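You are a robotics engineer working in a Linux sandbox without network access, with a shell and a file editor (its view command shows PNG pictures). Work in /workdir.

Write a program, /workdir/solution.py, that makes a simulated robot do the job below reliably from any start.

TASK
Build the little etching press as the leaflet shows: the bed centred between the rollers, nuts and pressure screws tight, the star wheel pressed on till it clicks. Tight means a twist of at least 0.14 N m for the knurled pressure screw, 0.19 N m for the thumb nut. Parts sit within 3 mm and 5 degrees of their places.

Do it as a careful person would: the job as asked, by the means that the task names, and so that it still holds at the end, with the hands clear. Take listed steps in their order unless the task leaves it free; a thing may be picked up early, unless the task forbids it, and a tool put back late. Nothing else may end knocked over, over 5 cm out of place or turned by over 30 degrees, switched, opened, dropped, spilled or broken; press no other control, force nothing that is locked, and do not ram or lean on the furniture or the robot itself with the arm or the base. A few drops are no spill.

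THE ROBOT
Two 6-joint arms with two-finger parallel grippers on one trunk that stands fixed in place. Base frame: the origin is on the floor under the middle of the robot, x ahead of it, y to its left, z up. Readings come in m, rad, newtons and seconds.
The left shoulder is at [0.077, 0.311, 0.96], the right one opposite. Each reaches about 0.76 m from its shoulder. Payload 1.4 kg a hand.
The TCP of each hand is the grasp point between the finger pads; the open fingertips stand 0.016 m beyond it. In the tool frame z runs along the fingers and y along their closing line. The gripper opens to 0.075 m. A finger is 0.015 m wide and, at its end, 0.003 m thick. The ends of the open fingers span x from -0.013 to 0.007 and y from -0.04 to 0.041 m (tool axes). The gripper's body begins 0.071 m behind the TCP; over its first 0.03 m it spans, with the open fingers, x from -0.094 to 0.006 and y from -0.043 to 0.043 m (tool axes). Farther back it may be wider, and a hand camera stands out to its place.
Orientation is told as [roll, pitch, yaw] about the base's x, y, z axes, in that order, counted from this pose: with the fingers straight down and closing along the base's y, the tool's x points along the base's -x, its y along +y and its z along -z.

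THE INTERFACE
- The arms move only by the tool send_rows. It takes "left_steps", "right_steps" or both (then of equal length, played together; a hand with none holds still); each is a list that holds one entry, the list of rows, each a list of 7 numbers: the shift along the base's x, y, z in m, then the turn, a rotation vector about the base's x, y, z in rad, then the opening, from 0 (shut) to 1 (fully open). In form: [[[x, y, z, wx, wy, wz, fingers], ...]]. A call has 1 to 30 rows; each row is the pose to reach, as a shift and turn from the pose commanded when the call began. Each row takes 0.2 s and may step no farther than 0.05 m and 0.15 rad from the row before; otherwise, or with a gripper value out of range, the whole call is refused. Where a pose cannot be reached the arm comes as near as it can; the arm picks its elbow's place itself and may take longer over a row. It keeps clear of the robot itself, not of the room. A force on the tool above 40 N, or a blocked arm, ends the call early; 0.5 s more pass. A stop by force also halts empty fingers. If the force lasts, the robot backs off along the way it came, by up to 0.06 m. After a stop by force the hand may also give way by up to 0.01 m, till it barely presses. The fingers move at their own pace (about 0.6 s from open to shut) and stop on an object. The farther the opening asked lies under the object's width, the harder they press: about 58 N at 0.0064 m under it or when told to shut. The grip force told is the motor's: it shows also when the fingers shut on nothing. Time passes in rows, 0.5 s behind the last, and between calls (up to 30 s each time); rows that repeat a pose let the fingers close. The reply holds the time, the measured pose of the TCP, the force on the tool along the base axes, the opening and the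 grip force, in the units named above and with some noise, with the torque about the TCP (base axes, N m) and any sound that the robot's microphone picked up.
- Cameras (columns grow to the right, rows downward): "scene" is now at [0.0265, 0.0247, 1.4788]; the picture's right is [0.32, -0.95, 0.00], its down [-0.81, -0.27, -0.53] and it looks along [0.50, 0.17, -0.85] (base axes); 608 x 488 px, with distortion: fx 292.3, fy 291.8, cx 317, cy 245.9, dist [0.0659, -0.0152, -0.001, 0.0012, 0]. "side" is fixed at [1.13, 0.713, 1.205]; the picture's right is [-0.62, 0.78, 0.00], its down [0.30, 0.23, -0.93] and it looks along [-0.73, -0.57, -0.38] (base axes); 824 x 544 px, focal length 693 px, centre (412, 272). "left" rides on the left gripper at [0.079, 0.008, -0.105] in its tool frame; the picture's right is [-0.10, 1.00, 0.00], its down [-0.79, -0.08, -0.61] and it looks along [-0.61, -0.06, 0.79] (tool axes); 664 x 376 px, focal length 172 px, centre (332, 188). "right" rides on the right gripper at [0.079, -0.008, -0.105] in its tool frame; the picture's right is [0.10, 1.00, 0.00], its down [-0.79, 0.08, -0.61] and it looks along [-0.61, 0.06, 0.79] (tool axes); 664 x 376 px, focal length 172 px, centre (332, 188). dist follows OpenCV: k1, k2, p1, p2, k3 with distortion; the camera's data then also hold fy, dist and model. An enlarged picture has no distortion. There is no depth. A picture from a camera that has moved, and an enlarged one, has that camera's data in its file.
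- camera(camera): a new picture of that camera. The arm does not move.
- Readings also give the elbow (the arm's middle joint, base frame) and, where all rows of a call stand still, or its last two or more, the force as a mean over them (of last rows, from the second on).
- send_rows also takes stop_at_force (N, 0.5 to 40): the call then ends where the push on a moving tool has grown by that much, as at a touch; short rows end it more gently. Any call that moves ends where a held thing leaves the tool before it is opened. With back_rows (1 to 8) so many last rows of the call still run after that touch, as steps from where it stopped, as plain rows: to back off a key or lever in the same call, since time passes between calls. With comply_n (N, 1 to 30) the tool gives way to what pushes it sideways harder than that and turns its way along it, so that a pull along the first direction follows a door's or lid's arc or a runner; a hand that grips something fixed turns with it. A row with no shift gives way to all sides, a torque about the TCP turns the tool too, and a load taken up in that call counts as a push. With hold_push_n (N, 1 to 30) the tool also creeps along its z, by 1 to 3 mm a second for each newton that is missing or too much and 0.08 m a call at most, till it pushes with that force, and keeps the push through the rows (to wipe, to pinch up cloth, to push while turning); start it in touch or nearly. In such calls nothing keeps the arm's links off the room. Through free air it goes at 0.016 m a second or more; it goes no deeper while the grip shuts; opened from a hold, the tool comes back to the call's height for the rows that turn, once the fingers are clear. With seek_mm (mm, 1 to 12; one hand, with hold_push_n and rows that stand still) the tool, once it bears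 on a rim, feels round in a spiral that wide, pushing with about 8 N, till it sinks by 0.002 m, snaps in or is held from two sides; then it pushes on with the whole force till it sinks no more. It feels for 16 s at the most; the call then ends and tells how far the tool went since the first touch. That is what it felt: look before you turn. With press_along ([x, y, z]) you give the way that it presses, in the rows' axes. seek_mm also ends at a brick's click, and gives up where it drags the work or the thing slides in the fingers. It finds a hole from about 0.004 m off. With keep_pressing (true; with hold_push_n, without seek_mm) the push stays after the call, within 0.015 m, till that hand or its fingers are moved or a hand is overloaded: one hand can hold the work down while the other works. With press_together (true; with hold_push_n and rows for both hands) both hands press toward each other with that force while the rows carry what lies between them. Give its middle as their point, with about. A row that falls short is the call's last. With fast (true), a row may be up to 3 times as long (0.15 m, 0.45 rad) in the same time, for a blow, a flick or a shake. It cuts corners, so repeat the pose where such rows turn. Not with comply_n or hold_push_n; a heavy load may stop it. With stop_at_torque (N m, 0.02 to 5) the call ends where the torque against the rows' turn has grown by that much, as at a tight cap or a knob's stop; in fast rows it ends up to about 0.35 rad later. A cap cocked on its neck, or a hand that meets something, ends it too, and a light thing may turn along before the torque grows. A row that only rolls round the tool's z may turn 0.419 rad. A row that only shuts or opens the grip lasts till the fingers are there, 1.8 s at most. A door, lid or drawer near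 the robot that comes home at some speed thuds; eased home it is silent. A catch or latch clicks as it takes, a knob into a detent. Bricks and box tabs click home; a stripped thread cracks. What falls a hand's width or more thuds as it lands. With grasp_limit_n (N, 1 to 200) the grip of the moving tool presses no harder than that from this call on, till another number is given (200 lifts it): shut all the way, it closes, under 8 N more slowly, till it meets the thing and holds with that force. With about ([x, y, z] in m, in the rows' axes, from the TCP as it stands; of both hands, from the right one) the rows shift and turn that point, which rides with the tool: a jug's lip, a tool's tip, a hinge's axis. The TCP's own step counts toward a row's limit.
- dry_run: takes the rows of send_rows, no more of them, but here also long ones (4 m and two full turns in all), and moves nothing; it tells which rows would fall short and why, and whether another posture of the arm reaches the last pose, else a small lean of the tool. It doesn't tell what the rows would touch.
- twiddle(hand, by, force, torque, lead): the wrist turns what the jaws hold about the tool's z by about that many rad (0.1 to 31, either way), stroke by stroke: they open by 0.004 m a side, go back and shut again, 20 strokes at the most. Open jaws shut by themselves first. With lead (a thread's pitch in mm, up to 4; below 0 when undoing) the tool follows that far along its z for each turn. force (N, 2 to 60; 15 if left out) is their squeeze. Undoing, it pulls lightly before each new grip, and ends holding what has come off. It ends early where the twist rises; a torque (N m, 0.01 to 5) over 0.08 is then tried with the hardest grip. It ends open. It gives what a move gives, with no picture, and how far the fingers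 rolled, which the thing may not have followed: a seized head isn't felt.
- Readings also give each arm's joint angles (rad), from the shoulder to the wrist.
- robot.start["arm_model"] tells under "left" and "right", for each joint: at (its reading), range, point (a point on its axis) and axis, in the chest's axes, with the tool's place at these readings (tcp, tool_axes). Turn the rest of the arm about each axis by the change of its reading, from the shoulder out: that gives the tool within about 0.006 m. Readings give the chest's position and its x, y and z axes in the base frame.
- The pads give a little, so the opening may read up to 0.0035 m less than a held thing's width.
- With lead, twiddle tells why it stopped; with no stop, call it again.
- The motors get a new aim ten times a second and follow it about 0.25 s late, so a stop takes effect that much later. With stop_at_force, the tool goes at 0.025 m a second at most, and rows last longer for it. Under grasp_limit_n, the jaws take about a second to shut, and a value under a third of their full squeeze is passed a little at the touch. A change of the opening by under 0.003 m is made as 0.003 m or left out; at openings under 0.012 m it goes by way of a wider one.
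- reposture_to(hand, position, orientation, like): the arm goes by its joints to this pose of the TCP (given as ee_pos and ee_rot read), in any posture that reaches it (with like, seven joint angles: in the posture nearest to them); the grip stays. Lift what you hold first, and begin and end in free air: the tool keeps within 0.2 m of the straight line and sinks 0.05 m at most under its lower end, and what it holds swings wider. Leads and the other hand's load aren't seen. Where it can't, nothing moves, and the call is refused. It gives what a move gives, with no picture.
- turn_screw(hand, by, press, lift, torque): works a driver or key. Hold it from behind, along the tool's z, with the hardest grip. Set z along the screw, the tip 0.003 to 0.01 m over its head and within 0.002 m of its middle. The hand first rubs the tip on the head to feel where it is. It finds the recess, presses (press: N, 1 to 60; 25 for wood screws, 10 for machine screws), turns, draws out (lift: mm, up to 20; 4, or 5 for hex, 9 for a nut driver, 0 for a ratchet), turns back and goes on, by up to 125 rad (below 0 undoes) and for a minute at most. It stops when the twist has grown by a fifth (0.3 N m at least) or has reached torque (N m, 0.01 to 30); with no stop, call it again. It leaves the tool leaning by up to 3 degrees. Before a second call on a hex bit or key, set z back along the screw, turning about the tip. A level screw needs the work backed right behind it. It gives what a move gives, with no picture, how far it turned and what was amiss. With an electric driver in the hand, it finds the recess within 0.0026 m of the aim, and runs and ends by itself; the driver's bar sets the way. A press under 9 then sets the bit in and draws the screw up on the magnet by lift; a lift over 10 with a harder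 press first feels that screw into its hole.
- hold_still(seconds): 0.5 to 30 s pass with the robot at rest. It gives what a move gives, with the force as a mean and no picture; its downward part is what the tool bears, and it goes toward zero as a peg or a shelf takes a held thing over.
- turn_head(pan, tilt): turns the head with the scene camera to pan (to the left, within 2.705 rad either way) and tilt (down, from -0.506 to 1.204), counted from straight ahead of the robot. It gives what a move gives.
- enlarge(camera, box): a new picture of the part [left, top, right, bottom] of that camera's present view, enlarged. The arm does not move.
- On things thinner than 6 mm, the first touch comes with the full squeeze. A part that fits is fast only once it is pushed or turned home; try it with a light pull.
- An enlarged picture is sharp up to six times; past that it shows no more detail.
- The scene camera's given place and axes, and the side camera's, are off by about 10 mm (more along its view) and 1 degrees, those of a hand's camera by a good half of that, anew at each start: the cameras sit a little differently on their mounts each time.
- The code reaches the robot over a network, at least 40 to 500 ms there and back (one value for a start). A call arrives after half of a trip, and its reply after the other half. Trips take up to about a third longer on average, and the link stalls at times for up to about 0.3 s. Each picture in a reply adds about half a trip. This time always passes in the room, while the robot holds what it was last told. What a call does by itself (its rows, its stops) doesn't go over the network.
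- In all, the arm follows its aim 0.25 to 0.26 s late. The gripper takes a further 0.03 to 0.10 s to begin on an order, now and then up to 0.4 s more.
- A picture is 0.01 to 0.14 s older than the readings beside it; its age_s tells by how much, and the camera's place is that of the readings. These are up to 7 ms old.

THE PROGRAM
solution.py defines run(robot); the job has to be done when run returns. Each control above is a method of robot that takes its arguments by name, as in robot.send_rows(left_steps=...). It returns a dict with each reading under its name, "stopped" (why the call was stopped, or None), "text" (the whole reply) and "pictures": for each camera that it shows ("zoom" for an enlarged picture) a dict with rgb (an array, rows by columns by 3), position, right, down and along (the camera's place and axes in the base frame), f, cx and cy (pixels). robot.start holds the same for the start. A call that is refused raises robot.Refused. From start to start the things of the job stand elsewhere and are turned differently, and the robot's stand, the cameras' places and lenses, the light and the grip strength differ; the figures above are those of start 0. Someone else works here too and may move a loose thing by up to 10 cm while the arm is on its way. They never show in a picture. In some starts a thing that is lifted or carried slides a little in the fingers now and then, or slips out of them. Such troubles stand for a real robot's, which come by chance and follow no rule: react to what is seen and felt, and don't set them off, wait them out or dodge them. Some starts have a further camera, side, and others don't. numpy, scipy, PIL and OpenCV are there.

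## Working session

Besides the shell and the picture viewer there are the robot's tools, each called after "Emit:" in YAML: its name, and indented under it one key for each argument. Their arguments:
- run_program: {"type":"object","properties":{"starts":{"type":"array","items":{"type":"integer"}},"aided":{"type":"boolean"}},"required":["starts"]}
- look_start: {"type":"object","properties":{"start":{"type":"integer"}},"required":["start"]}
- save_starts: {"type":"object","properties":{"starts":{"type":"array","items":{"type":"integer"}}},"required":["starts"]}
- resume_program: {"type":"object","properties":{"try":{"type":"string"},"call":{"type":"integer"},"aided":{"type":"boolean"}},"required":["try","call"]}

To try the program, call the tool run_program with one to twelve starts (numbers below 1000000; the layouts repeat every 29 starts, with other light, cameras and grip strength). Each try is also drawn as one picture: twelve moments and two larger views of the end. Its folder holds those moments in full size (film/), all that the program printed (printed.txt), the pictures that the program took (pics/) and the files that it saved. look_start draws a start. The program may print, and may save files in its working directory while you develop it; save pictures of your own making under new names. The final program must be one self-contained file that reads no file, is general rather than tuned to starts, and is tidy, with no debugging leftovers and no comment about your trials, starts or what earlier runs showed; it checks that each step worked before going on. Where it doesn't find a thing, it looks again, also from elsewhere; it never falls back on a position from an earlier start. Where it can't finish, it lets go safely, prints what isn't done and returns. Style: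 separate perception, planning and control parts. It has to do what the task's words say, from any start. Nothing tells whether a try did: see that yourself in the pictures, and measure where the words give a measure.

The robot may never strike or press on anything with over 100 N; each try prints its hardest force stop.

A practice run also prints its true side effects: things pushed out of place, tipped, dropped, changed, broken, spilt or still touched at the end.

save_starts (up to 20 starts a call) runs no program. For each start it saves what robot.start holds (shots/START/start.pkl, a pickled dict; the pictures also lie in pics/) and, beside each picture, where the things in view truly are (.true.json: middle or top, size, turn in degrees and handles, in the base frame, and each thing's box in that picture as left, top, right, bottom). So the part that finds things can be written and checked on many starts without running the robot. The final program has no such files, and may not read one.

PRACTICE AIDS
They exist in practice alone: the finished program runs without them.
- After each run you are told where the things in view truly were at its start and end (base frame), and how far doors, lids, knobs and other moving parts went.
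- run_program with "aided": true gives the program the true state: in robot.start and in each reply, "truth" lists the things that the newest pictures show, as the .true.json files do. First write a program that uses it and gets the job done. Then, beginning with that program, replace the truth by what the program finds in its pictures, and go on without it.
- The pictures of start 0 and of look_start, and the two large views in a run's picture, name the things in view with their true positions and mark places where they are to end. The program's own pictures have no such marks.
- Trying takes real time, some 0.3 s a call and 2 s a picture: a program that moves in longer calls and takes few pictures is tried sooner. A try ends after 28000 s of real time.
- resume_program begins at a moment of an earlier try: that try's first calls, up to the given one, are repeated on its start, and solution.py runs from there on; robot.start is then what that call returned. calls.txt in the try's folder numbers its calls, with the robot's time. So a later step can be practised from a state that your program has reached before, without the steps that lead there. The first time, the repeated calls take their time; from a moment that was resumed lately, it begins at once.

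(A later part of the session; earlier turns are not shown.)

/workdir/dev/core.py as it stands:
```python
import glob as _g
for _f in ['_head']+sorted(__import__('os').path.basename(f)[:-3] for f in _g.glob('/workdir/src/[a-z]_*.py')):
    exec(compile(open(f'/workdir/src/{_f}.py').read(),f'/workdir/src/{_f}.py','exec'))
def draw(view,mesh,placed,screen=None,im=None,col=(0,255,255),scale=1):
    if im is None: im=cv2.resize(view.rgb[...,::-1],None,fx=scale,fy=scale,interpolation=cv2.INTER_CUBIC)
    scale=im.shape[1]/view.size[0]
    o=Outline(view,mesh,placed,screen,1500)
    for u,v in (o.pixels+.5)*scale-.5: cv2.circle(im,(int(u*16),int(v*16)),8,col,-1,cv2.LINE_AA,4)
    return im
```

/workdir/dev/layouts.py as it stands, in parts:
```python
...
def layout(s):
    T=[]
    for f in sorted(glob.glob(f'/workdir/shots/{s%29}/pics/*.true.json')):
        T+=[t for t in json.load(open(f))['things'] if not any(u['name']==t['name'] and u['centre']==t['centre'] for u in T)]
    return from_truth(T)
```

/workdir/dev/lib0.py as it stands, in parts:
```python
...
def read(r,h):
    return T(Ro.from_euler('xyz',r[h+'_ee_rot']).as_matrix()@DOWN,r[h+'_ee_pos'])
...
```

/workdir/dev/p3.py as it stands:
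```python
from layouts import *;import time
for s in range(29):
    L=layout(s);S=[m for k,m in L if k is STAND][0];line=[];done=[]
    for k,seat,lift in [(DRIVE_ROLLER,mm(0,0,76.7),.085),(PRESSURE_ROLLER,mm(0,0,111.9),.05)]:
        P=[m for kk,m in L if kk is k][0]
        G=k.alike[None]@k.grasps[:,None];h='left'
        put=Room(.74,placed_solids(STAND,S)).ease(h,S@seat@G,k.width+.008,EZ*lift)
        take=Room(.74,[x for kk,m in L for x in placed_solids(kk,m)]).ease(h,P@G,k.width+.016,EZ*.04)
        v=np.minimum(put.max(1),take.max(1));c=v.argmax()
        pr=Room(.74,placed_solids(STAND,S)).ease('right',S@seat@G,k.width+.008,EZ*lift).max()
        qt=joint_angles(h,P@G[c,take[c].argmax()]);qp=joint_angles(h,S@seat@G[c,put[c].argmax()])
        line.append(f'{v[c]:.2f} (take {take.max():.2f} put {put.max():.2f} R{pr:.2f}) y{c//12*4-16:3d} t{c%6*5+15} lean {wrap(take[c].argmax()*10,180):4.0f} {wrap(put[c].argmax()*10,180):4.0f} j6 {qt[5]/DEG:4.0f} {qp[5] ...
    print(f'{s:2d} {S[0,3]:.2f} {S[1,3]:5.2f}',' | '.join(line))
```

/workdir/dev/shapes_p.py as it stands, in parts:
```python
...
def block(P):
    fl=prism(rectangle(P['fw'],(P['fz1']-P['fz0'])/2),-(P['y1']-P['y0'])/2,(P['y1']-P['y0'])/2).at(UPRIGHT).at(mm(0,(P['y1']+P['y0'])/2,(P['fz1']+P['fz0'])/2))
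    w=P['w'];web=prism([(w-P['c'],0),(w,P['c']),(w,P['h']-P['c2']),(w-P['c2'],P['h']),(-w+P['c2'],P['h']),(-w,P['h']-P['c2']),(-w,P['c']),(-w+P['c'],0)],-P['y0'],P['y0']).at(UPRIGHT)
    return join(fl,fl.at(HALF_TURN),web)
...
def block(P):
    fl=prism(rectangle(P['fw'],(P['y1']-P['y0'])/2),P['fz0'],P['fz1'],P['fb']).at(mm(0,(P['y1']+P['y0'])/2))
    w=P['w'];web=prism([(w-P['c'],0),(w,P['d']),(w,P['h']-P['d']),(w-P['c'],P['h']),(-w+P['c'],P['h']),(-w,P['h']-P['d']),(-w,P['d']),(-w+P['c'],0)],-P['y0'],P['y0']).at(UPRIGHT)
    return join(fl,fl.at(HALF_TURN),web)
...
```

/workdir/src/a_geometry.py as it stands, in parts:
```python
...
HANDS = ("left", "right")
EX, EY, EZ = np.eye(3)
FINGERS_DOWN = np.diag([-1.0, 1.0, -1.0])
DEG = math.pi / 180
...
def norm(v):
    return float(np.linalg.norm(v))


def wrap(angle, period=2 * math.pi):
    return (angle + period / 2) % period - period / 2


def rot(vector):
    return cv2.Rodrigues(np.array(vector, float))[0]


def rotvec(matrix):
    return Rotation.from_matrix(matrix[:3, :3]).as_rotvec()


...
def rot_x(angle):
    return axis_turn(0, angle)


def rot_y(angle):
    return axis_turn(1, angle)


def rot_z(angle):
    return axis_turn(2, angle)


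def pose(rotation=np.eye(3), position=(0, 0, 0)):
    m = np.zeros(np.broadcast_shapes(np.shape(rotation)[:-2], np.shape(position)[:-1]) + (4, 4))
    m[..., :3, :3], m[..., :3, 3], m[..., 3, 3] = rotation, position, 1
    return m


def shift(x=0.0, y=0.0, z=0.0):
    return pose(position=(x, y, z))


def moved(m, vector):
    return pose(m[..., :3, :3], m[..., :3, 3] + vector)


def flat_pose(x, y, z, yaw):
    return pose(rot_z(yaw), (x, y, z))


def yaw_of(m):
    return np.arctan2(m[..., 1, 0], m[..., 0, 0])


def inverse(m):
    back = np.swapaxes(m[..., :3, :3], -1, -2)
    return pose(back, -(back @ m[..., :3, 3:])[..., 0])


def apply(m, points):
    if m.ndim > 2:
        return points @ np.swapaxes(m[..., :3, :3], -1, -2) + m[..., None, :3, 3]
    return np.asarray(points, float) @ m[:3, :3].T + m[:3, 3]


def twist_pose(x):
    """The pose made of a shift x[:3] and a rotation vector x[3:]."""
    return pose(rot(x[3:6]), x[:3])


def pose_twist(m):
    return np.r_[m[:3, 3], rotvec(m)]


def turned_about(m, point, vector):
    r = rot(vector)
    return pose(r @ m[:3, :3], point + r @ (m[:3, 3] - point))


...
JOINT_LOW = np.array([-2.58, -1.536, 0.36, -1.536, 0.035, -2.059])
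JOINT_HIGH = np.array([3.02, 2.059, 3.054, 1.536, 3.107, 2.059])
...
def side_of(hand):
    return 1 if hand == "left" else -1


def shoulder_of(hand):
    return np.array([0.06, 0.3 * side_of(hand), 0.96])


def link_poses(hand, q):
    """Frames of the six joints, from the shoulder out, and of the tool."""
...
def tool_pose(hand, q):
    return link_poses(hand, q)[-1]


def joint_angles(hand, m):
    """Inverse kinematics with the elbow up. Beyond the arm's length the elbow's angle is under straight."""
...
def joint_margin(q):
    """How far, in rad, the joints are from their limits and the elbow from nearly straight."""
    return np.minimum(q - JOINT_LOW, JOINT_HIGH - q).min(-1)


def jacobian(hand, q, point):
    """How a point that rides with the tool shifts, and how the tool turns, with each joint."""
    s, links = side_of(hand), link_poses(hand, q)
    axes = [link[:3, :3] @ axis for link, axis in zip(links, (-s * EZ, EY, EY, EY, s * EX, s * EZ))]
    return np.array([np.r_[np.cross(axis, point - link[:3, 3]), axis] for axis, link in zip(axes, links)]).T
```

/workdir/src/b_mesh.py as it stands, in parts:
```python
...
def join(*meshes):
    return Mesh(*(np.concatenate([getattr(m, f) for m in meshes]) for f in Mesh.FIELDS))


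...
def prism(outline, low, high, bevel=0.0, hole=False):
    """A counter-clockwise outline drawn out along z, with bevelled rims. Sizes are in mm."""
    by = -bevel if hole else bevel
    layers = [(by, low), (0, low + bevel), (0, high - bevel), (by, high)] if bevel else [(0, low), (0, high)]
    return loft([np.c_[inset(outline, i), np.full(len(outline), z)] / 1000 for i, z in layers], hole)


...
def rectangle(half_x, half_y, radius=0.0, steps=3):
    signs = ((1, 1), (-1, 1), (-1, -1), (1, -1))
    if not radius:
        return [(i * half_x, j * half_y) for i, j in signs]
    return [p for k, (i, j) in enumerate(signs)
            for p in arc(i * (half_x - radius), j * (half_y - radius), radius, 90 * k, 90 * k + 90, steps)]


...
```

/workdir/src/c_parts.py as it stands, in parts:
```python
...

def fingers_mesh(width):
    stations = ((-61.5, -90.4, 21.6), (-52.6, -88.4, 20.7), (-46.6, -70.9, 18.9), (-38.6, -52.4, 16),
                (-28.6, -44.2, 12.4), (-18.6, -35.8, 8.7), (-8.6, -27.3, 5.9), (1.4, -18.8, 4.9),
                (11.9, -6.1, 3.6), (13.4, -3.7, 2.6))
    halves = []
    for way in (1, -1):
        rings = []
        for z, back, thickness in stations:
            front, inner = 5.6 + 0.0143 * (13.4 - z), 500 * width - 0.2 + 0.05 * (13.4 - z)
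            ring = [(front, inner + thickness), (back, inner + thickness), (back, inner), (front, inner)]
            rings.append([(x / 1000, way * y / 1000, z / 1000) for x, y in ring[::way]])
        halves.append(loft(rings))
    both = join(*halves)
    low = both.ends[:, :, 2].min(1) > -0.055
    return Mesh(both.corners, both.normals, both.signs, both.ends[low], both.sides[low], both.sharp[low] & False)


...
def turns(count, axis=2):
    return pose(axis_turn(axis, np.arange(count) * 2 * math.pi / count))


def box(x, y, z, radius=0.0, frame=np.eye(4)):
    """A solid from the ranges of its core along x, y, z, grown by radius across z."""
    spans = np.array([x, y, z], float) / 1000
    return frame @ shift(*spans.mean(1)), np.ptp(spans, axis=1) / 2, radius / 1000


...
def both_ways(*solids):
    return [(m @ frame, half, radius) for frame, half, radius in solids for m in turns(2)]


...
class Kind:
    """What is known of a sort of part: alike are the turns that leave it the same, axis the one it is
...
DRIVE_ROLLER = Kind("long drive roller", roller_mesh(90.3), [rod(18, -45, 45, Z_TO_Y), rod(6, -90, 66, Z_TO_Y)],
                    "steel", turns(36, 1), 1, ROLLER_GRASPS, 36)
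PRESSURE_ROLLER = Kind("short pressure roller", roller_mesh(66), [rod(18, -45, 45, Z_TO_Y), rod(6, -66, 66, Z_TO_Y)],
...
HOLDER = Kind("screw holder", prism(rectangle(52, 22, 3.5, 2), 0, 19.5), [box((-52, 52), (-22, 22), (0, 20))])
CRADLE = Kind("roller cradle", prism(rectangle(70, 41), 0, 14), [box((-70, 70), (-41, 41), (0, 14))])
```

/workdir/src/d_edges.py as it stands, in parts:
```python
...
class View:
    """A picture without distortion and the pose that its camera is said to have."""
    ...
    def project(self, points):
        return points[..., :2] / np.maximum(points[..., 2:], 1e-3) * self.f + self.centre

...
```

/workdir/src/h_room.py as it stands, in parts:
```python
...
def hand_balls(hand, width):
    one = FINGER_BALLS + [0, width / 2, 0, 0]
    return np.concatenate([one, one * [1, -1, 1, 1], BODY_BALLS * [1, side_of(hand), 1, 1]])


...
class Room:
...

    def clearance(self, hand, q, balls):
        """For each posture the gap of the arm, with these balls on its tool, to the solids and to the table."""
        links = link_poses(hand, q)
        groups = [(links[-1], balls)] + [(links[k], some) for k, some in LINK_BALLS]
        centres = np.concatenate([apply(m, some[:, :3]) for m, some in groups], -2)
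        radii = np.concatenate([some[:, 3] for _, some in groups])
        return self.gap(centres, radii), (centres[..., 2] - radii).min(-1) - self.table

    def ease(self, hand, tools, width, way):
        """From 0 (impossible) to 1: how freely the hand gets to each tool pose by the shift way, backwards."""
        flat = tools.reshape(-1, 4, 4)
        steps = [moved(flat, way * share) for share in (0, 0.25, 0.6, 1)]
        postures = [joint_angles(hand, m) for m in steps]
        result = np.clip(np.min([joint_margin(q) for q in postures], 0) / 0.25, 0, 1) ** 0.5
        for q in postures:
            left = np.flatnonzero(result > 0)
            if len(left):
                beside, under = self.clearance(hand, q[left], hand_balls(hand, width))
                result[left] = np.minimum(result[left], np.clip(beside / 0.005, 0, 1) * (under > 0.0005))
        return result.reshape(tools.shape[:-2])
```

View /workdir/dev/v/a.png

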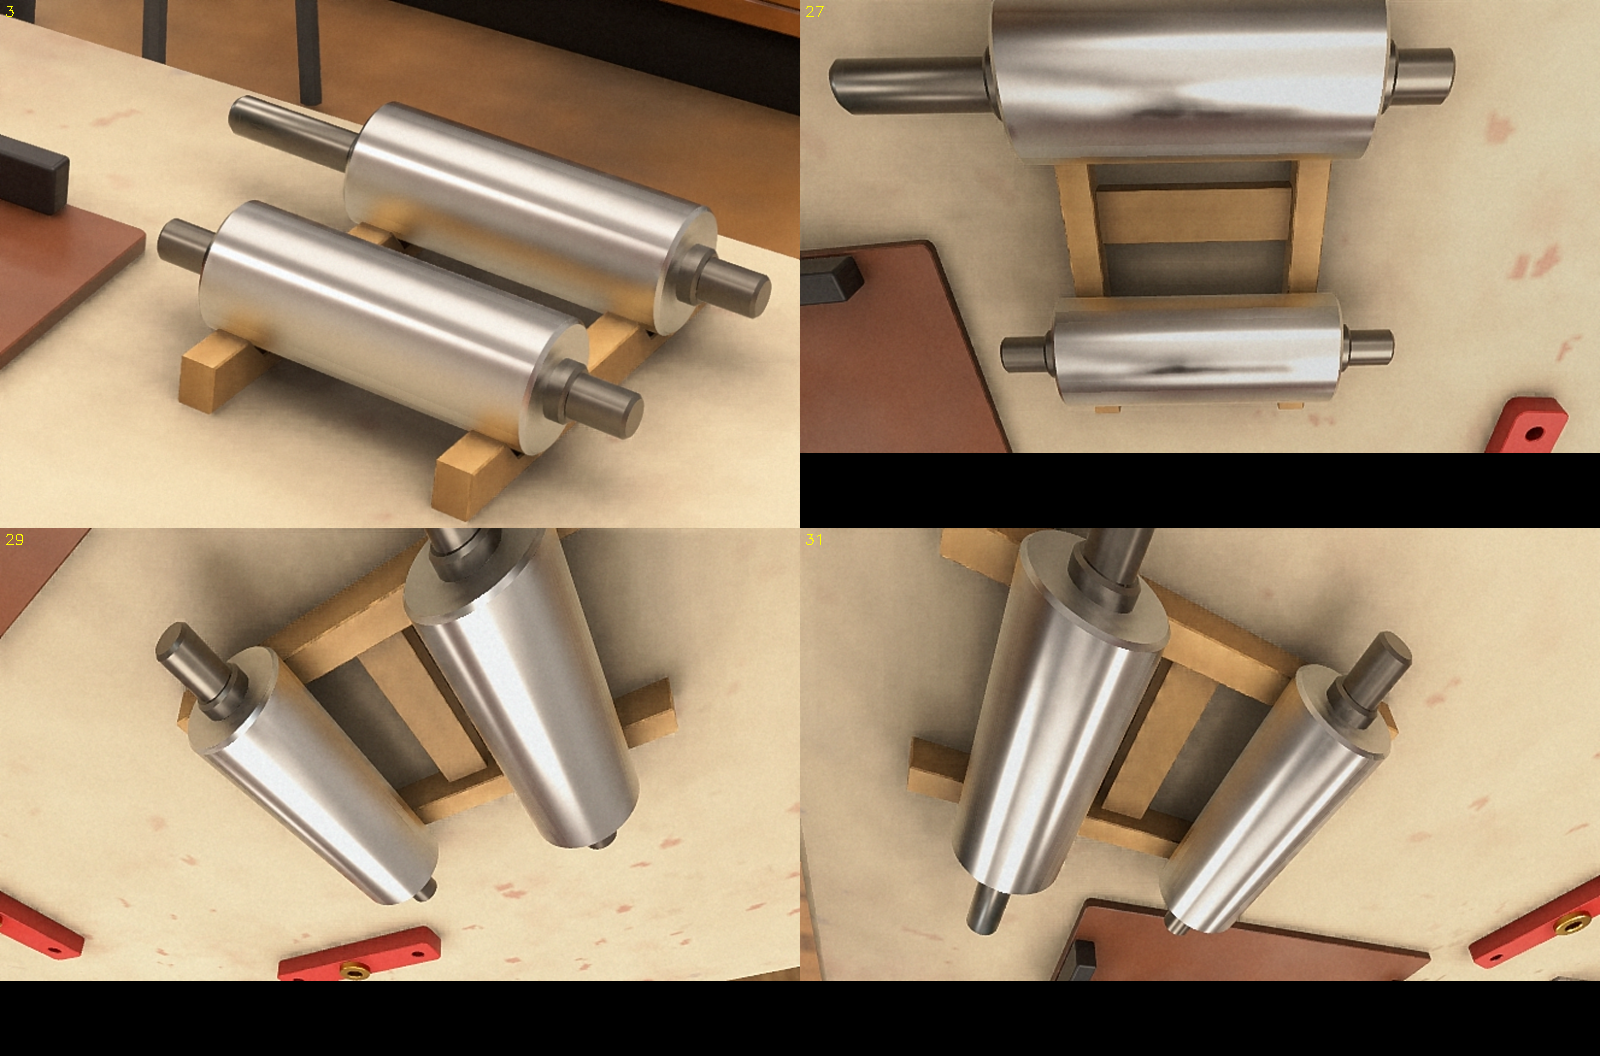

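```bash
cd /workdir && python - <<'EOF'
s=open('src/c_parts.py').read()
i=s.index('CRADLE = ')
s=s[:i]+'''CRADLE = Kind("roller cradle", cradle_mesh(),
              both_ways(box((-70, 70), (31, 41), (0, 14))) + [box((-10, 10), (-31, 31), (0, 6))])
'''
s=s.replace("def fingers_mesh(",'''def cradle_mesh():
    top = [(70, 14), (50, 14), (38, 2), (26, 14)]
    rail = prism([(70, 0)] + top + [(-x, z) for x, z in top[::-1]] + [(-70, 0)], -5, 5).at(mm(0, 36) @ UPRIGHT)
    return join(rail, rail.at(HALF_TURN), prism(rectangle(10, 31), 0, 6))


def fingers_mesh(''')
s=s.replace("turns(36, 1)","turns(48, 1)")
open('src/c_parts.py','w').write(s)
EOF
cd dev && sed -i 's/\*10,180/*7.5,360/g; s/,(PRESSURE_ROLLER,mm(0,0,111.9),.05)//' p3.py && python p3.py
```

```text
 0 0.42  0.13 0.48 (take 1.00 put 1.00 R1.00) y 16 t15 lean   22  -30 j6 -115  -60
 1 0.53  0.06 0.32 (take 1.00 put 1.00 R1.00) y 12 t15 lean   30  -30 j6 -114  -64
 2 0.51  0.08 1.00 (take 1.00 put 1.00 R1.00) y-16 t40 lean    0    0 j6  -99  -54
 3 0.56  0.09 0.95 (take 1.00 put 1.00 R1.00) y-16 t15 lean    0  -30 j6   47  105
 4 0.47  0.04 0.92 (take 1.00 put 1.00 R1.00) y 16 t15 lean   15  -30 j6 -106  -54
 5 0.54  0.15 0.84 (take 1.00 put 1.00 R1.00) y 16 t15 lean    8  -30 j6 -108  -72
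 6 0.45  0.03 1.00 (take 1.00 put 1.00 R1.00) y-16 t40 lean    0    0 j6  -98  -59
 7 0.53  0.08 0.80 (take 1.00 put 1.00 R1.00) y 16 t15 lean   22  -30 j6 -109  -63
 8 0.50 -0.03 0.00 (take 1.00 put 1.00 R1.00) y-16 t15 lean    0    0 j6   51  127
 9 0.58  0.08 0.83 (take 1.00 put 1.00 R1.00) y 16 t15 lean   15  -30 j6 -108  -63
10 0.40  0.04 0.60 (take 1.00 put 1.00 R1.00) y 16 t15 lean   22  -30 j6 -113  -61
11 0.49  0.10 0.69 (take 1.00 put 1.00 R1.00) y 16 t15 lean    8  -30 j6 -111  -75
12 0.56  0.03 0.82 (take 1.00 put 1.00 R1.00) y 16 t15 lean   15  -30 j6 -108  -60
13 0.62  0.14 1.00 (take 1.00 put 1.00 R0.03) y -4 t30 lean    0  -38 j6  -83  -84
14 0.50 -0.01 0.33 (take 1.00 put 1.00 R1.00) y 12 t15 lean   15  -30 j6 -116  -49
15 0.45  0.09 1.00 (take 1.00 put 1.00 R1.00) y  0 t25 lean    8  -38 j6 -103  -70
16 0.54  0.05 0.52 (take 1.00 put 1.00 R1.00) y 16 t15 lean   22  -30 j6 -114  -65
17 0.58 -0.02 1.00 (take 1.00 put 1.00 R1.00) y -4 t30 lean    0  -38 j6 -102  -70
18 0.54  0.15 0.34 (take 1.00 put 1.00 R1.00) y-12 t15 lean    0  -30 j6   61  116
19 0.52  0.10 0.27 (take 1.00 put 1.00 R1.00) y 12 t15 lean   22  -30 j6 -114  -66
20 0.42  0.15 0.00 (take 1.00 put 1.00 R1.00) y-16 t15 lean    0    0 j6   43  117
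21 0.55  0.04 0.55 (take 1.00 put 1.00 R1.00) y 16 t15 lean   15  -30 j6 -113  -59
22 0.50  0.09 0.75 (take 1.00 put 1.00 R1.00) y 16 t15 lean    8  -30 j6 -110  -59
23 0.52  0.13 0.20 (take 1.00 put 1.00 R1.00) y 12 t15 lean   15  -30 j6 -117  -68
24 0.43  0.03 1.00 (take 1.00 put 1.00 R1.00) y-16 t40 lean    0    0 j6  -92  -61
25 0.57  0.05 1.00 (take 1.00 put 1.00 R1.00) y-16 t40 lean    0  -15 j6  -77  -70
26 0.59  0.08 0.53 (take 1.00 put 1.00 R1.00) y-16 t15 lean    0  -38 j6   55  114
27 0.52  0.20 1.00 (take 1.00 put 1.00 R0.60) y-12 t20 lean    0  -38 j6   45  102
28 0.43  0.15 0.00 (take 1.00 put 1.00 R1.00) y-16 t15 lean    0    0 j6   60  119
```

```bash
cd /workdir
python - <<'EOF'
s=open('src/a_geometry.py').read()
i=s.index("def jacobian(")
s=s[:i]+'''class Chain:
    """An arm as it truly is: its joints stand off their readings, and its foot off its place."""

    def __init__(self, hand, offsets=np.zeros(6), foot=np.zeros(6)):
        self.hand, self.offsets, self.shoulder = hand, offsets, shoulder_of(hand)
        self.base = shift(*self.shoulder) @ twist_pose(foot) @ shift(*-self.shoulder)

    def links(self, q):
        return [self.base @ m for m in link_poses(self.hand, q + self.offsets)]

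    def tool(self, q):
        return self.base @ tool_pose(self.hand, q + self.offsets)

    def joints(self, tool):
        return joint_angles(self.hand, inverse(self.base) @ tool) - self.offsets

    def margin(self, q):
        return np.minimum(joint_margin(q), q[..., 2] + self.offsets[2] - JOINT_LOW[2])

    def bearing(self, point):
        return math.atan2(point[1] - self.shoulder[1], point[0] - self.shoulder[0])

    def jacobian(self, q, point):
        """How a point, given in the tool's frame, shifts and how the tool turns with each joint."""
        s, links = side_of(self.hand), self.links(q)
        axes = np.array([link[:3, :3] @ axis for link, axis in zip(links, (-s * EZ, EY, EY, EY, s * EX, s * EZ))])
        levers = apply(links[-1], point) - [link[:3, 3] for link in links[:6]]
        return np.c_[np.cross(axes, levers), axes].T


def read_pose(reply, hand):
    return pose(Rotation.from_euler("xyz", reply[hand + "_ee_rot"]).as_matrix() @ FINGERS_DOWN, reply[hand + "_ee_pos"])
'''
s=s.replace('''def turned_about(''','''def adjoint(m):
    """Carries twists from the frame m into the frame that m is given in."""
    r = m[:3, :3]
    return np.block([[r, np.cross(m[:3, 3], r.T).T], [np.zeros((3, 3)), r]])


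def between(a, b, shares):
    """Poses on the straight way from a to b."""
    turn = rotvec(b[:3, :3] @ a[:3, :3].T)
    return np.array([pose(rot(s * turn) @ a[:3, :3], a[:3, 3] + s * (b[:3, 3] - a[:3, 3])) for s in shares])


def apart(a, b):
    """The distance and the angle between poses."""
    cosine = ((a[..., :3, :3] * b[..., :3, :3]).sum((-1, -2)) - 1) / 2
    return np.linalg.norm(a[..., :3, 3] - b[..., :3, 3], axis=-1), np.arccos(np.clip(cosine, -1, 1))


def turned_about(''')
open('src/a_geometry.py','w').write(s)

s=open('src/h_room.py').read()
s=s.replace("def clearance(self, hand, q, balls)","def clearance(self, chain, q, balls)").replace("links = link_poses(hand, q)","links = chain.links(q)")
s=s.replace("def ease(self, hand, tools","def ease(self, chain, tools").replace("[joint_angles(hand, m) for m in steps]","[chain.joints(m) for m in steps]").replace("[joint_margin(q) for q in postures]","[chain.margin(q) for q in postures]").replace("self.clearance(hand, q[left], hand_balls(hand, width))","self.clearance(chain, q[left], hand_balls(chain.hand, width))")
s+='''
    def route(self, chain, start, goal, balls):
        """Postures from start to goal, over the things on the table."""
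        best = None
        for height in self.table + np.array([0, 0.08, 0.14, 0.2, 0.24, 0.28, 0.32]):
            path = densified(chain, [start, raised(chain, start, height), raised(chain, goal, height), goal], 0.008)
            gap = np.minimum(*self.clearance(chain, path, balls))
            run = np.arange(len(path)) * 0.008
            wanted = np.minimum(0.022, np.minimum(gap[0] + 0.25 * run, gap[-1] + 0.25 * run[::-1])) - 0.002
            spare = (gap - wanted).min()
            if best is None or spare > best[0] + 0.001:
                best = spare, path
            if spare >= 0:
                break
        return best[1]


def raised(chain, q, height):
    """The posture with the tool lifted to a height, drawn in and leaning outward as far as that takes."""
    tool = chain.tool(q)
    if tool[2, 3] >= height:
        return q
    outward = rot_z(chain.bearing(tool[:3, 3]))
    lean, back = (a.ravel() for a in np.meshgrid(np.arange(5) * 0.12, np.arange(25) * 0.01))
    places = np.r_[tool[:2, 3], height] - back[:, None] * outward[:, 0]
    postures = chain.joints(pose(outward @ rot_y(-lean) @ outward.T @ tool[:3, :3], places))
    return postures[np.argmin(back + 0.15 * lean + 10 * np.maximum(0.08 - chain.margin(postures), 0))]


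def path_lengths(chain, path):
    """The length run up to each posture; a turn of the tool by 3 rad counts as 1 m."""
    tools = chain.tool(path)
    distance, angle = apart(tools[:-1], tools[1:])
    return np.r_[0, np.cumsum(np.maximum(distance, angle / 3) + 1e-9)]


def resampled(path, run, marks):
    return np.stack([np.interp(marks, run, joint) for joint in np.transpose(path)], -1)


def densified(chain, postures, step):
    """Evenly spaced postures on the straight lines, in joint space, through those given."""
    fine = resampled(postures, np.arange(len(postures)), np.linspace(0, len(postures) - 1, 20 * len(postures) - 19))
    run = path_lengths(chain, fine)
    return resampled(fine, run, np.linspace(0, run[-1], int(run[-1] / step) + 2))
'''
open('src/h_room.py','w').write(s)
EOF
cat > src/e_calibration.py <<'EOF'
# ======================================================================================
# Perception: where the arms and the cameras truly are
# ======================================================================================
def variances(*spreads):
    return np.diag(np.concatenate([np.ravel(s) for s in spreads]) ** 2)


ARM_SPREAD = [0.008, 0.012, 0.015, 0.06, 0.025, 0.06] + [0.005] * 3 + [0.012] * 3 + [0.003] * 3 + [0.015] * 3
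CAMERA_PLAY = {"scene": variances([0.0002] * 3, [0.0004] * 3), "hand": variances([0.0008] * 3, [0.003] * 3)}


class Calibration:
    """A Kalman filter over the errors of both arms and of the three cameras, and over the stand's pose."""
    SLOTS = {"left": slice(0, 18), "right": slice(18, 36), "scene": slice(36, 42), "stand": slice(42, 46)}

    def __init__(self, start):
        self.mounts = {hand: inverse(read_pose(start, hand)) @ View(start["pictures"][hand]).told for hand in HANDS}
        self.state = np.zeros(46)
        self.covariance = variances(ARM_SPREAD, ARM_SPREAD, [0.01, 0.01, 0.015], [0.018] * 3, np.zeros(4))

    def _slot(self, name, state):
        return (self.state if state is None else state)[self.SLOTS[name]]

    def chain(self, hand, state=None):
        errors = self._slot(hand, state)
        return Chain(hand, errors[:6].copy(), errors[12:])

    def mount(self, hand, state=None):
        return self.mounts[hand] @ twist_pose(self._slot(hand, state)[6:12])

    def posture(self, hand, told):
        """The joint readings that go with the pose told for a hand's camera."""
        return joint_angles(hand, told @ inverse(self.mounts[hand]))

    def camera(self, name, told, state=None):
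        if name == "scene":
            return told @ twist_pose(self._slot(name, state))
        return self.chain(name, state).tool(self.posture(name, told)) @ self.mount(name, state)

    def stand(self, state=None):
        return flat_pose(*self._slot("stand", state))

    def doubt_stand(self, spreads, at=None):
        """Widens what is believed of the stand's x, y, z and yaw, about a new pose if one is given."""
        slot = self.SLOTS["stand"]
        if at is not None:
            self.state[slot] = np.r_[at[:3, 3], wrap(yaw_of(at), math.pi)]
        self.covariance[slot, slot] += variances(spreads)

    def pin_stand(self):
        """Takes the stand's present pose as the frame that all later errors are counted in."""
        slot, p = self.SLOTS["stand"], self.covariance
        self.covariance = p - p[:, slot] @ np.linalg.pinv(p[slot, slot]) @ p[slot]

    def foresee(self, predict, play, state=None):
        """The pose in a camera's frame that predict makes of the state, its slopes and its covariance."""
        state = self.state if state is None else state
        placed = predict(state)
        back = inverse(placed)
        changes = np.array([back @ predict(state + 1e-6 * e) for e in np.eye(len(state))]) / 1e-6
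        slopes = changes[:, (0, 1, 2, 2, 0, 1), (3, 3, 3, 1, 2, 0)].T
        return placed, slopes, slopes @ self.covariance @ slopes.T + adjoint(back) @ play @ adjoint(back).T

    def absorb(self, predict, play, fit):
        """Takes in a fit that was made under the prior from foresee."""
        state = self.state
        for _ in range(3):
            placed, slopes, spread = self.foresee(predict, play, state)
            gain = self.covariance @ slopes.T @ np.linalg.inv(spread)
            state = self.state + gain @ (pose_twist(inverse(placed) @ fit.placed) + slopes @ (state - self.state))
        left = np.linalg.inv(np.linalg.inv(spread) + fit.information)
        self.state, self.covariance = state, self.covariance - gain @ (spread - left) @ gain.T
EOF
cat > src/k_arm.py <<'EOF'
# ======================================================================================
# Control: one soft arm with friction in its joints
# ======================================================================================
FULL_OPENING = 0.075
STIFFNESS = np.array([80.0, 80.0, 80.0, 10.0, 10.0, 10.0])
FRICTION_LAG = np.array([0.007, 0.021, 0.017, 0.016, 0.012, 0.011])
SCATTER = np.array([0.0025, 0.004, 0.0045, 0.0035, 0.0025, 0.002])
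JOINT_SETS = [np.array(chosen) for chosen in itertools.product((False, True), repeat=6)][1:]


class Arm:
    """Follows postures. Each aim leads its posture by the joint's friction and by what the load bends it."""

    def __init__(self, robot, hand, calibration):
        self.robot, self.hand, self.calibration = robot, hand, calibration
        self.lag = {1: FRICTION_LAG.copy(), -1: FRICTION_LAG.copy()}
        self.load = np.zeros(3), 0.0
        self._read(robot.start)
        self.command, self.opening = read_pose(robot.start, hand), self.width

    def _read(self, reply):
        self.reply, self.q = reply, joint_angles(self.hand, read_pose(reply, self.hand))
        self.width = reply[self.hand + "_gripper_width"]
        self.force, self.moment = (np.array(reply[self.hand + key]) for key in ("_contact_force", "_moment"))

    @property
    def chain(self):
        return self.calibration.chain(self.hand)

    @property
    def tool(self):
        return self.chain.tool(self.q)

    def _play(self, poses, openings, **options):
        """Sends commanded poses as rows; tells whether all of them ran."""
        rows, last = [], self.command
        for m, opening in zip(poses, openings):
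            distance, angle = apart(last, m)
            count = int(max(distance / 0.049, angle / 0.147)) + 1
            rows += [(step, opening) for step in between(last, m, np.arange(1, count + 1) / count)]
            last = m
        for first in range(0, len(rows), 30):
            batch, origin = rows[first:first + 30], self.command
            steps = [np.r_[m[:3, 3] - origin[:3, 3], rotvec(m[:3, :3] @ origin[:3, :3].T),
                           np.clip(opening / FULL_OPENING, 0, 1)].tolist() for m, opening in batch]
            self._read(self.robot.send_rows(**{self.hand + "_steps": [steps]}, **options))
            self.command, self.opening = batch[-1]
            if self.reply["stopped"]:
                self.command = read_pose(self.reply, self.hand)
                return False
        return True

    def bend(self, q, point, force, moment=(0, 0, 0)):
        """How far the aims must lead for the tool to exert this force at a point of its own, and this moment."""
        return self.chain.jacobian(q, point).T @ np.r_[force, moment] / STIFFNESS

    def follow(self, postures, opening=None, lead=0.0, free=True, hold=1, **options):
        """Goes through the postures, one a row. lead is added to the aims; free means that nothing is touched."""
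        postures = np.array(list(postures) + [postures[-1]] * hold)
        ways, way, anchor = [], np.zeros(6), self.q
        for q in postures:
            going = np.abs(q - anchor) > 0.0012
            way, anchor = np.where(going, np.sign(q - anchor), way), np.where(going, q, anchor)
            ways.append(way)
        middle, band = (self.lag[1] - self.lag[-1]) / 2, (self.lag[1] + self.lag[-1]) / 2
        point, weight = self.load
        sag = np.array([self.bend(q, point, weight * EZ) for q in postures]) if weight else 0.0
        lead = np.concatenate([lead, np.repeat(lead[-1:], hold, 0)]) if np.ndim(lead) == 2 else lead
        aims = np.clip(postures + middle + band * np.array(ways) + sag + lead,
                       JOINT_LOW - [0, 0, 0.06, 0, 0, 0], JOINT_HIGH)
        opening = self.opening if opening is None else opening
        ran = self._play(tool_pose(self.hand, aims), np.broadcast_to(opening, len(aims)), **options)
        if ran and free:
            short = np.clip(postures[-1] - self.q, -0.012, 0.012)
            for sign in (1, -1):
                self.lag[sign] += 0.3 * sign * short * (way == sign)
        return ran

    def glide(self, path, pace=0.04, **options):
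        """Goes along a path at up to pace metres a row, easing in and out."""
        path = np.array(path)
        run = path_lengths(self.chain, path)
        count = int(run[-1] / pace) + 3
        speeds = np.minimum(np.minimum(np.arange(1, count + 1) / 2, np.arange(count, 0, -1) / 4), 1)
        while speeds.sum() * pace < run[-1]:
            speeds = np.insert(speeds, np.argmax(speeds), 1)
        return self.follow(resampled(path, run, run[-1] * np.cumsum(speeds) / speeds.sum()), **options)

    def straight(self, goal, pace=0.015, **options):
        path = self.chain.joints(between(self.tool, goal, np.linspace(0, 1, 9)))
        return self.glide(np.clip(path, JOINT_LOW, JOINT_HIGH), pace, **options)

    def nudge(self, goal, point, slack):
        """One correction toward a tool pose by those joints that help more than their scatter harms.

        slack tells how much each of the point's shifts and the tool's turns matters; false if none helps."""
        now = self.tool
        error = slack @ np.r_[apply(goal, point) - apply(now, point), rotvec(goal[:3, :3] @ now[:3, :3].T)]
        slopes = slack @ self.chain.jacobian(self.q, point)
        best = max(error @ error, 1.0) * 0.9, None
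        for chosen in JOINT_SETS:
            some, step = slopes[:, chosen], np.zeros(6)
            step[chosen] = np.linalg.solve(some.T @ some + np.eye(chosen.sum()) / 0.05 ** 2, some.T @ error)
            cost = ((error - slopes @ step) ** 2).sum() + 0.5 * ((some * SCATTER[chosen]) ** 2).sum()
            if cost < best[0] and np.abs(step[chosen]).min() > 0.0013:
                best = cost, step
        if error @ error < 1 or best[1] is None:
            return False
        self.follow([self.q + 0.6 * best[1], self.q + best[1]])
        return True

    def settle(self, goal, point, slack, tries=5):
        for _ in range(tries):
            if not self.nudge(goal, point, slack):
                break

    def set_fingers(self, opening, **options):
        """Moves the fingers while the joints rest."""
        self.follow([self.q], free=False, hold=0) if False else None
        rows = int(abs(opening - self.width) / 0.02) + 2
        return self.follow([self.q] * rows, opening, free=False, hold=0, **options)


def slackness(shifts, turns_, axes=np.eye(3)):
    """Weights for nudge from the errors (mm, degrees) that may stay along and about the axes."""
    sizes = np.r_[np.array(shifts) / 1000, np.array(turns_) * DEG]
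    return np.kron(np.eye(2), axes[:3, :3].T) / sizes[:, None]
EOF
sed -i '/if False else None/d' src/k_arm.py
cat > solution.py <<'EOF'
import sys; sys.path.insert(0,'/workdir/dev')
from core import *
import pickle
np.set_printoptions(precision=1,suppress=True,linewidth=200)
def P(p,yaw=0,tilt=0,roll=0): return pose(rot_z(yaw*DEG)@rot_y(-tilt*DEG)@rot_x(roll*DEG)@FINGERS_DOWN,p)
def run(robot):
    cal=Calibration(robot.start);rng=np.random.default_rng(0);out=[]
    for h in HANDS:
        a=Arm(robot,h,cal)
        for k in range(10):
            while True:
                g=P((rng.uniform(.35,.6),side_of(h)*rng.uniform(.2,.45),rng.uniform(.97,1.02)),rng.uniform(-50,50),rng.uniform(10,40))
                if joint_margin(a.chain.joints(g))>.1: break
            err=lambda:(apply(a.tool,PINCH)-apply(g,PINCH))*1e3
            a.glide(densified(a.chain,[a.q,a.chain.joints(moved(g,EZ*.02))],.01));a.straight(g)
            e=[err()]
            while len(e)<8 and a.nudge(g,PINCH,slackness((.5,.5,1.5),(1,1,1))): e.append(err())
            a.set_fingers(.03+.04*(k%2));e.append(err())
            g=moved(g,-EZ*.005);a.straight(g);e.append(err())
            out.append(f"{h} {a.reply['time_s']:.0f} "+' '.join(map(str,e)))
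        out.append(str((a.lag[1]*1e3,a.lag[-1]*1e3)))
    open('out.txt','w').write('\n'.join(out))
EOF
```

```text
(no output)
```

Emit:
run_program:
  starts: [1]

```text
start 1: the program ran to its end; ended at 226 s after 150 calls; force stops 0; side effects: none; picture: runs/014_start1/film.png
truly, at the start (base frame, m): press stand middle [0.525, 0.059, 0.825], turned -91.0 degrees; long drive roller middle [0.382, 0.363, 0.765], turned -11.0 degrees; short pressure roller middle [0.457, 0.347, 0.765], turned 150.0 degrees; press bed middle [0.486, 0.197, 0.751], turned -90.0 degrees; bearing block middle [0.328, -0.046, 0.754], turned 11.0 degrees; bridge middle [0.586, 0.511, 0.748], turned 154.0 degrees; bearing block middle [0.329, -0.405, 0.754], turned 56.0 degrees; bridge middle [0.615, 0.369, 0.748], turned -118.0 degrees; knurled pressure screw middle [0.578, -0.316, 0.768], turned -75.0 degrees; thumb nut middle [0.453, -0.193, 0.747], turned -99.0 degrees; thumb nut middle [0.355, -0.234, 0.747], turned -109.0 degrees; knurled pressure screw middle [0.593, -0.374, 0.768], turned -75.0 degrees; thumb nut middle [0.449, -0.27, 0.747], turned -60.0 degrees; thumb nut middle [0.517, -0.387, 0.747], turned 121.0 degrees; star wheel middle [0.57, -0.184, 0.754], turned -63.0 degrees; roller cradle middle [0.422, 0.361, 0.747], turned -111.0 degrees
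truly, at the end (base frame, m): press stand middle [0.525, 0.059, 0.825], turned -91.0 degrees; long drive roller middle [0.382, 0.363, 0.765], turned -11.0 degrees; short pressure roller middle [0.457, 0.347, 0.765], turned 150.0 degrees; press bed middle [0.486, 0.197, 0.751], turned -90.0 degrees; bearing block middle [0.328, -0.046, 0.754], turned 11.0 degrees; bridge middle [0.586, 0.511, 0.748], turned 154.0 degrees; bearing block middle [0.329, -0.405, 0.754], turned 56.0 degrees; bridge middle [0.615, 0.369, 0.748], turned -118.0 degrees; knurled pressure screw middle [0.578, -0.316, 0.768], turned -75.0 degrees; thumb nut middle [0.453, -0.193, 0.747], turned -99.0 degrees; thumb nut middle [0.355, -0.234, 0.747], turned -109.0 degrees; knurled pressure screw middle [0.593, -0.374, 0.768], turned -75.0 degrees; thumb nut middle [0.449, -0.27, 0.747], turned -60.0 degrees; thumb nut middle [0.517, -0.387, 0.747], turned 121.0 degrees; star wheel middle [0.57, -0.184, 0.754], turned -63.0 degrees; screw holder middle [0.585, -0.345, 0.75], turned -75.0 degrees
```

```bash
cd /workdir && cat runs/014_start1/out.txt
```

```text
left 10 [-0.1  0.9 -3.4] [-0.3 -0.1 -1.6] [-0.  -0.1  1.1] [ 0.3 -0.1  0.4] [ 0.3  0.6 -1.7]
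left 23 [-0.  -1.2 -3.9] [-0.5  0.8 -3.6] [ 0.5 -0.5 -0.8] [ 0.6 -1.1 -1.6] [ 0.5 -0.2 -0.9] [ 0.6  0.3 -1.2] [ 0.5  0.6 -1.4] [-0.5 -0.5 -2. ]
left 35 [ 0.   0.8 -1.1] [ 0.6  0.9 -1.4] [ 0.1  0.4 -1.5] [ 0.2  0.5 -1.5] [ 0.3  0.1 -0.2] [ 1.  -0.   4.3] [ 0.5 -0.2 -0.3]
left 45 [ 0.6 -0.4 -1. ] [0.1 0.  1.4] [ 0.4 -0.1  0.1] [ 0.4 -0.2  0.2] [0.1 0.4 1.1]
left 55 [-0.7  0.5  1.6] [ 0.2 -0.5 -2. ] [-0.4  0.2  1.1] [-0.   0.2 -1. ] [-0.   0.4 -0.8] [ 0.3 -0.1  0.4]
left 66 [ 0.6 -0.2 -2. ] [ 1.  -0.7 -2. ] [ 0.6  0.  -1.8] [ 0.2 -0.3  0.7] [ 0.2 -0.1  0.4] [ 0.6 -1.   0.2]
left 81 [ 0.6  0.7 -2.4] [ 0.3  0.5 -2.9] [ 0.3  0.4 -1.8] [ 0.3  1.4 -0.8] [ 0.4 -0.6 -1.5] [-0.7  0.2 -1.2] [ 1.1 -0.4 -1.1] [1.  0.2 2.9] [1.1 0.6 2.5] [0.2 0.2 2. ]
left 88 [ 0.5 -1.1  0.8] [0.3 0.4 0.5] [0.3 0.3 0.4] [-0.1 -0.6  0.3]
left 104 [ 0.7  1.3 -0.7] [ 0.6  0.2 -1.1] [ 0.6  0.4 -0.6] [ 0.6  0.1 -1. ] [ 0.4  0.4 -0.7] [ 0.4  0.  -1.2] [ 0.5  0.4 -0.7] [ 0.5  0.3 -1.2] [ 0.5  0.6 -1.2] [0.8 0.1 1.5]
left 117 [ 0.3 -0.8 -2.5] [ 0.1 -0.3 -2.3] [ 0.1 -1.1 -2.1] [-0.2 -0.2  1. ] [ 0.  -0.6  0.1] [-0.  -0.1 -0.2] [0.7 0.3 1.1] [ 0.1 -0.1 -0.9]
(array([ 5.3, 17.1, 16.2, 11.8, 12.9,  8.3]), array([ 5. , 30.9, 13.4, 14.2, 11.6,  8.3]))
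right 128 [-0.7  1.6 -1.3] [ 0.7 -0.4  1.1] [-1.  -0.  -2.5] [ 0.2 -0.7 -0.2] [-0.  -0.3 -0.4] [-0.  -0.3 -0.5] [-1.2  0.1 -1.4]
right 144 [-2.4 -0.8 -2.5] [-1.  -0.6 -1.7] [ 1.3 -0.5  1.8] [ 1. -0.  1.] [-0.9 -0.4  1.2] [-0.7 -0.3 -1.7] [-0.5 -0.6 -1.2] [-0.6 -0.4 -1.6] [-0.6 -0.6 -1.6] [-0.6 -0.3 -0.9]
right 150 [-0.3 -0.1 -1.5] [-0.3 -0.1 -1.8] [ 0.3  0.5 -1.6]
right 165 [-0.7 -1.9 -5.3] [-1.4  0.9 -3.8] [-1.2  0.5 -4.1] [ 1.1  0.4 -0.2] [-1.2 -0.1 -1.5] [-1.4 -0.4 -1. ] [-0.4 -0.5 -1. ] [-0.3  1.2 -0.9] [-0.3  1.5 -0.8] [-0.4  0.8 -0.1]
right 173 [ 0.6 -0.2 -0.9] [ 1.   0.2 -1.3] [ 0.1  0.7 -0.4]
right 185 [-0.2  0.6 -3.4] [ 0.1  0.2 -3.3] [ 0.3  0.7 -2.4] [-0.   0.1  0.1] [0.3 0.2 0.6] [-0.3  0.1 -1.4]
right 195 [ 0.5 -0.9  1.4] [ 0.3 -0.8  0.4] [ 0.2 -0.5  0.4] [ 0.2 -0.3  0.4] [ 0.3 -0.6  0.4] [ 0.6 -1.3  0.6]
right 206 [-0.4  1.3  1.3] [ 0.2  0.9 -2.2] [0.1 0.2 0.4] [-0.2 -0.5 -0. ] [0.4 0.4 2.3]
right 217 [ 0.2 -0.8 -2.3] [ 0.2 -0.5 -2.1] [ 0.1 -0.3 -2.2] [-0.1 -1.2 -0.5] [ 0.  -0.1 -1.4] [-0.1  0.1 -1.5] [ 0.5  0.2 -1.5]
right 226 [-0.7  0.5  0.3] [-0.4  0.1 -0.1] [-0.4 -0.  -0. ] [ 0.1  0.4 -0.5]
(array([ 6.9, 25.3,  6.3, 21.8, 15.4, 10.3]), array([ 7.7, 26.1, 29.3,  9.6, 15.8,  6.1]))
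```

```bash
cd /workdir && python - <<'EOF'
s=open('src/k_arm.py').read()
s=s.replace("self.lag = {1: FRICTION_LAG.copy(), -1: FRICTION_LAG.copy()}","self.band, self.bias = FRICTION_LAG.copy(), np.zeros(6)")
s=s.replace("        middle, band = (self.lag[1] - self.lag[-1]) / 2, (self.lag[1] + self.lag[-1]) / 2\n","")
s=s.replace("postures + middle + band * np.array(ways)","postures + self.bias + self.band * np.array(ways)")
s=s.replace('''            for sign in (1, -1):
                self.lag[sign] += 0.3 * sign * short * (way == sign)
''','''            self.bias += 0.3 * short * np.abs(way)
            self.band = np.clip(self.band + 0.08 * short * way, 0.5 * FRICTION_LAG, 2 * FRICTION_LAG)
''')
open('src/k_arm.py','w').write(s)
EOF
cat > solution.py <<'EOF'
import sys; sys.path.insert(0,'/workdir/dev')
from core import *
import pickle
def P(p,yaw=0,tilt=0,roll=0): return pose(rot_z(yaw*DEG)@rot_y(-tilt*DEG)@rot_x(roll*DEG)@FINGERS_DOWN,p)
def run(robot):
    cal=Calibration(robot.start);L=[]
    for h in HANDS:
        a=Arm(robot,h,cal);s=side_of(h)
        a.glide(densified(a.chain,[a.q,a.chain.joints(P((.22,s*.52,1.03),s*55,15))],.01))
    r=robot.turn_head(pan=.1,tilt=1.0);print(r['pictures'].keys())
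    p=robot.camera(camera='scene')['pictures']['scene'];L.append(p);v=View(p)
    for y in(-.33,.07,.47):
        pts=np.array([(x,y+dy,.74) for x in(.22,.85) for dy in(-.24,.24)]);u=v.project(apply(inverse(v.told),pts))
        L.append(robot.enlarge(camera='scene',box=[*map(float,np.maximum(u.min(0),0)),*map(float,np.minimum(u.max(0),v.size))])['pictures']['zoom'])
    pickle.dump(L,open('log.pkl','wb'))
EOF
```

```text
(no output)
```

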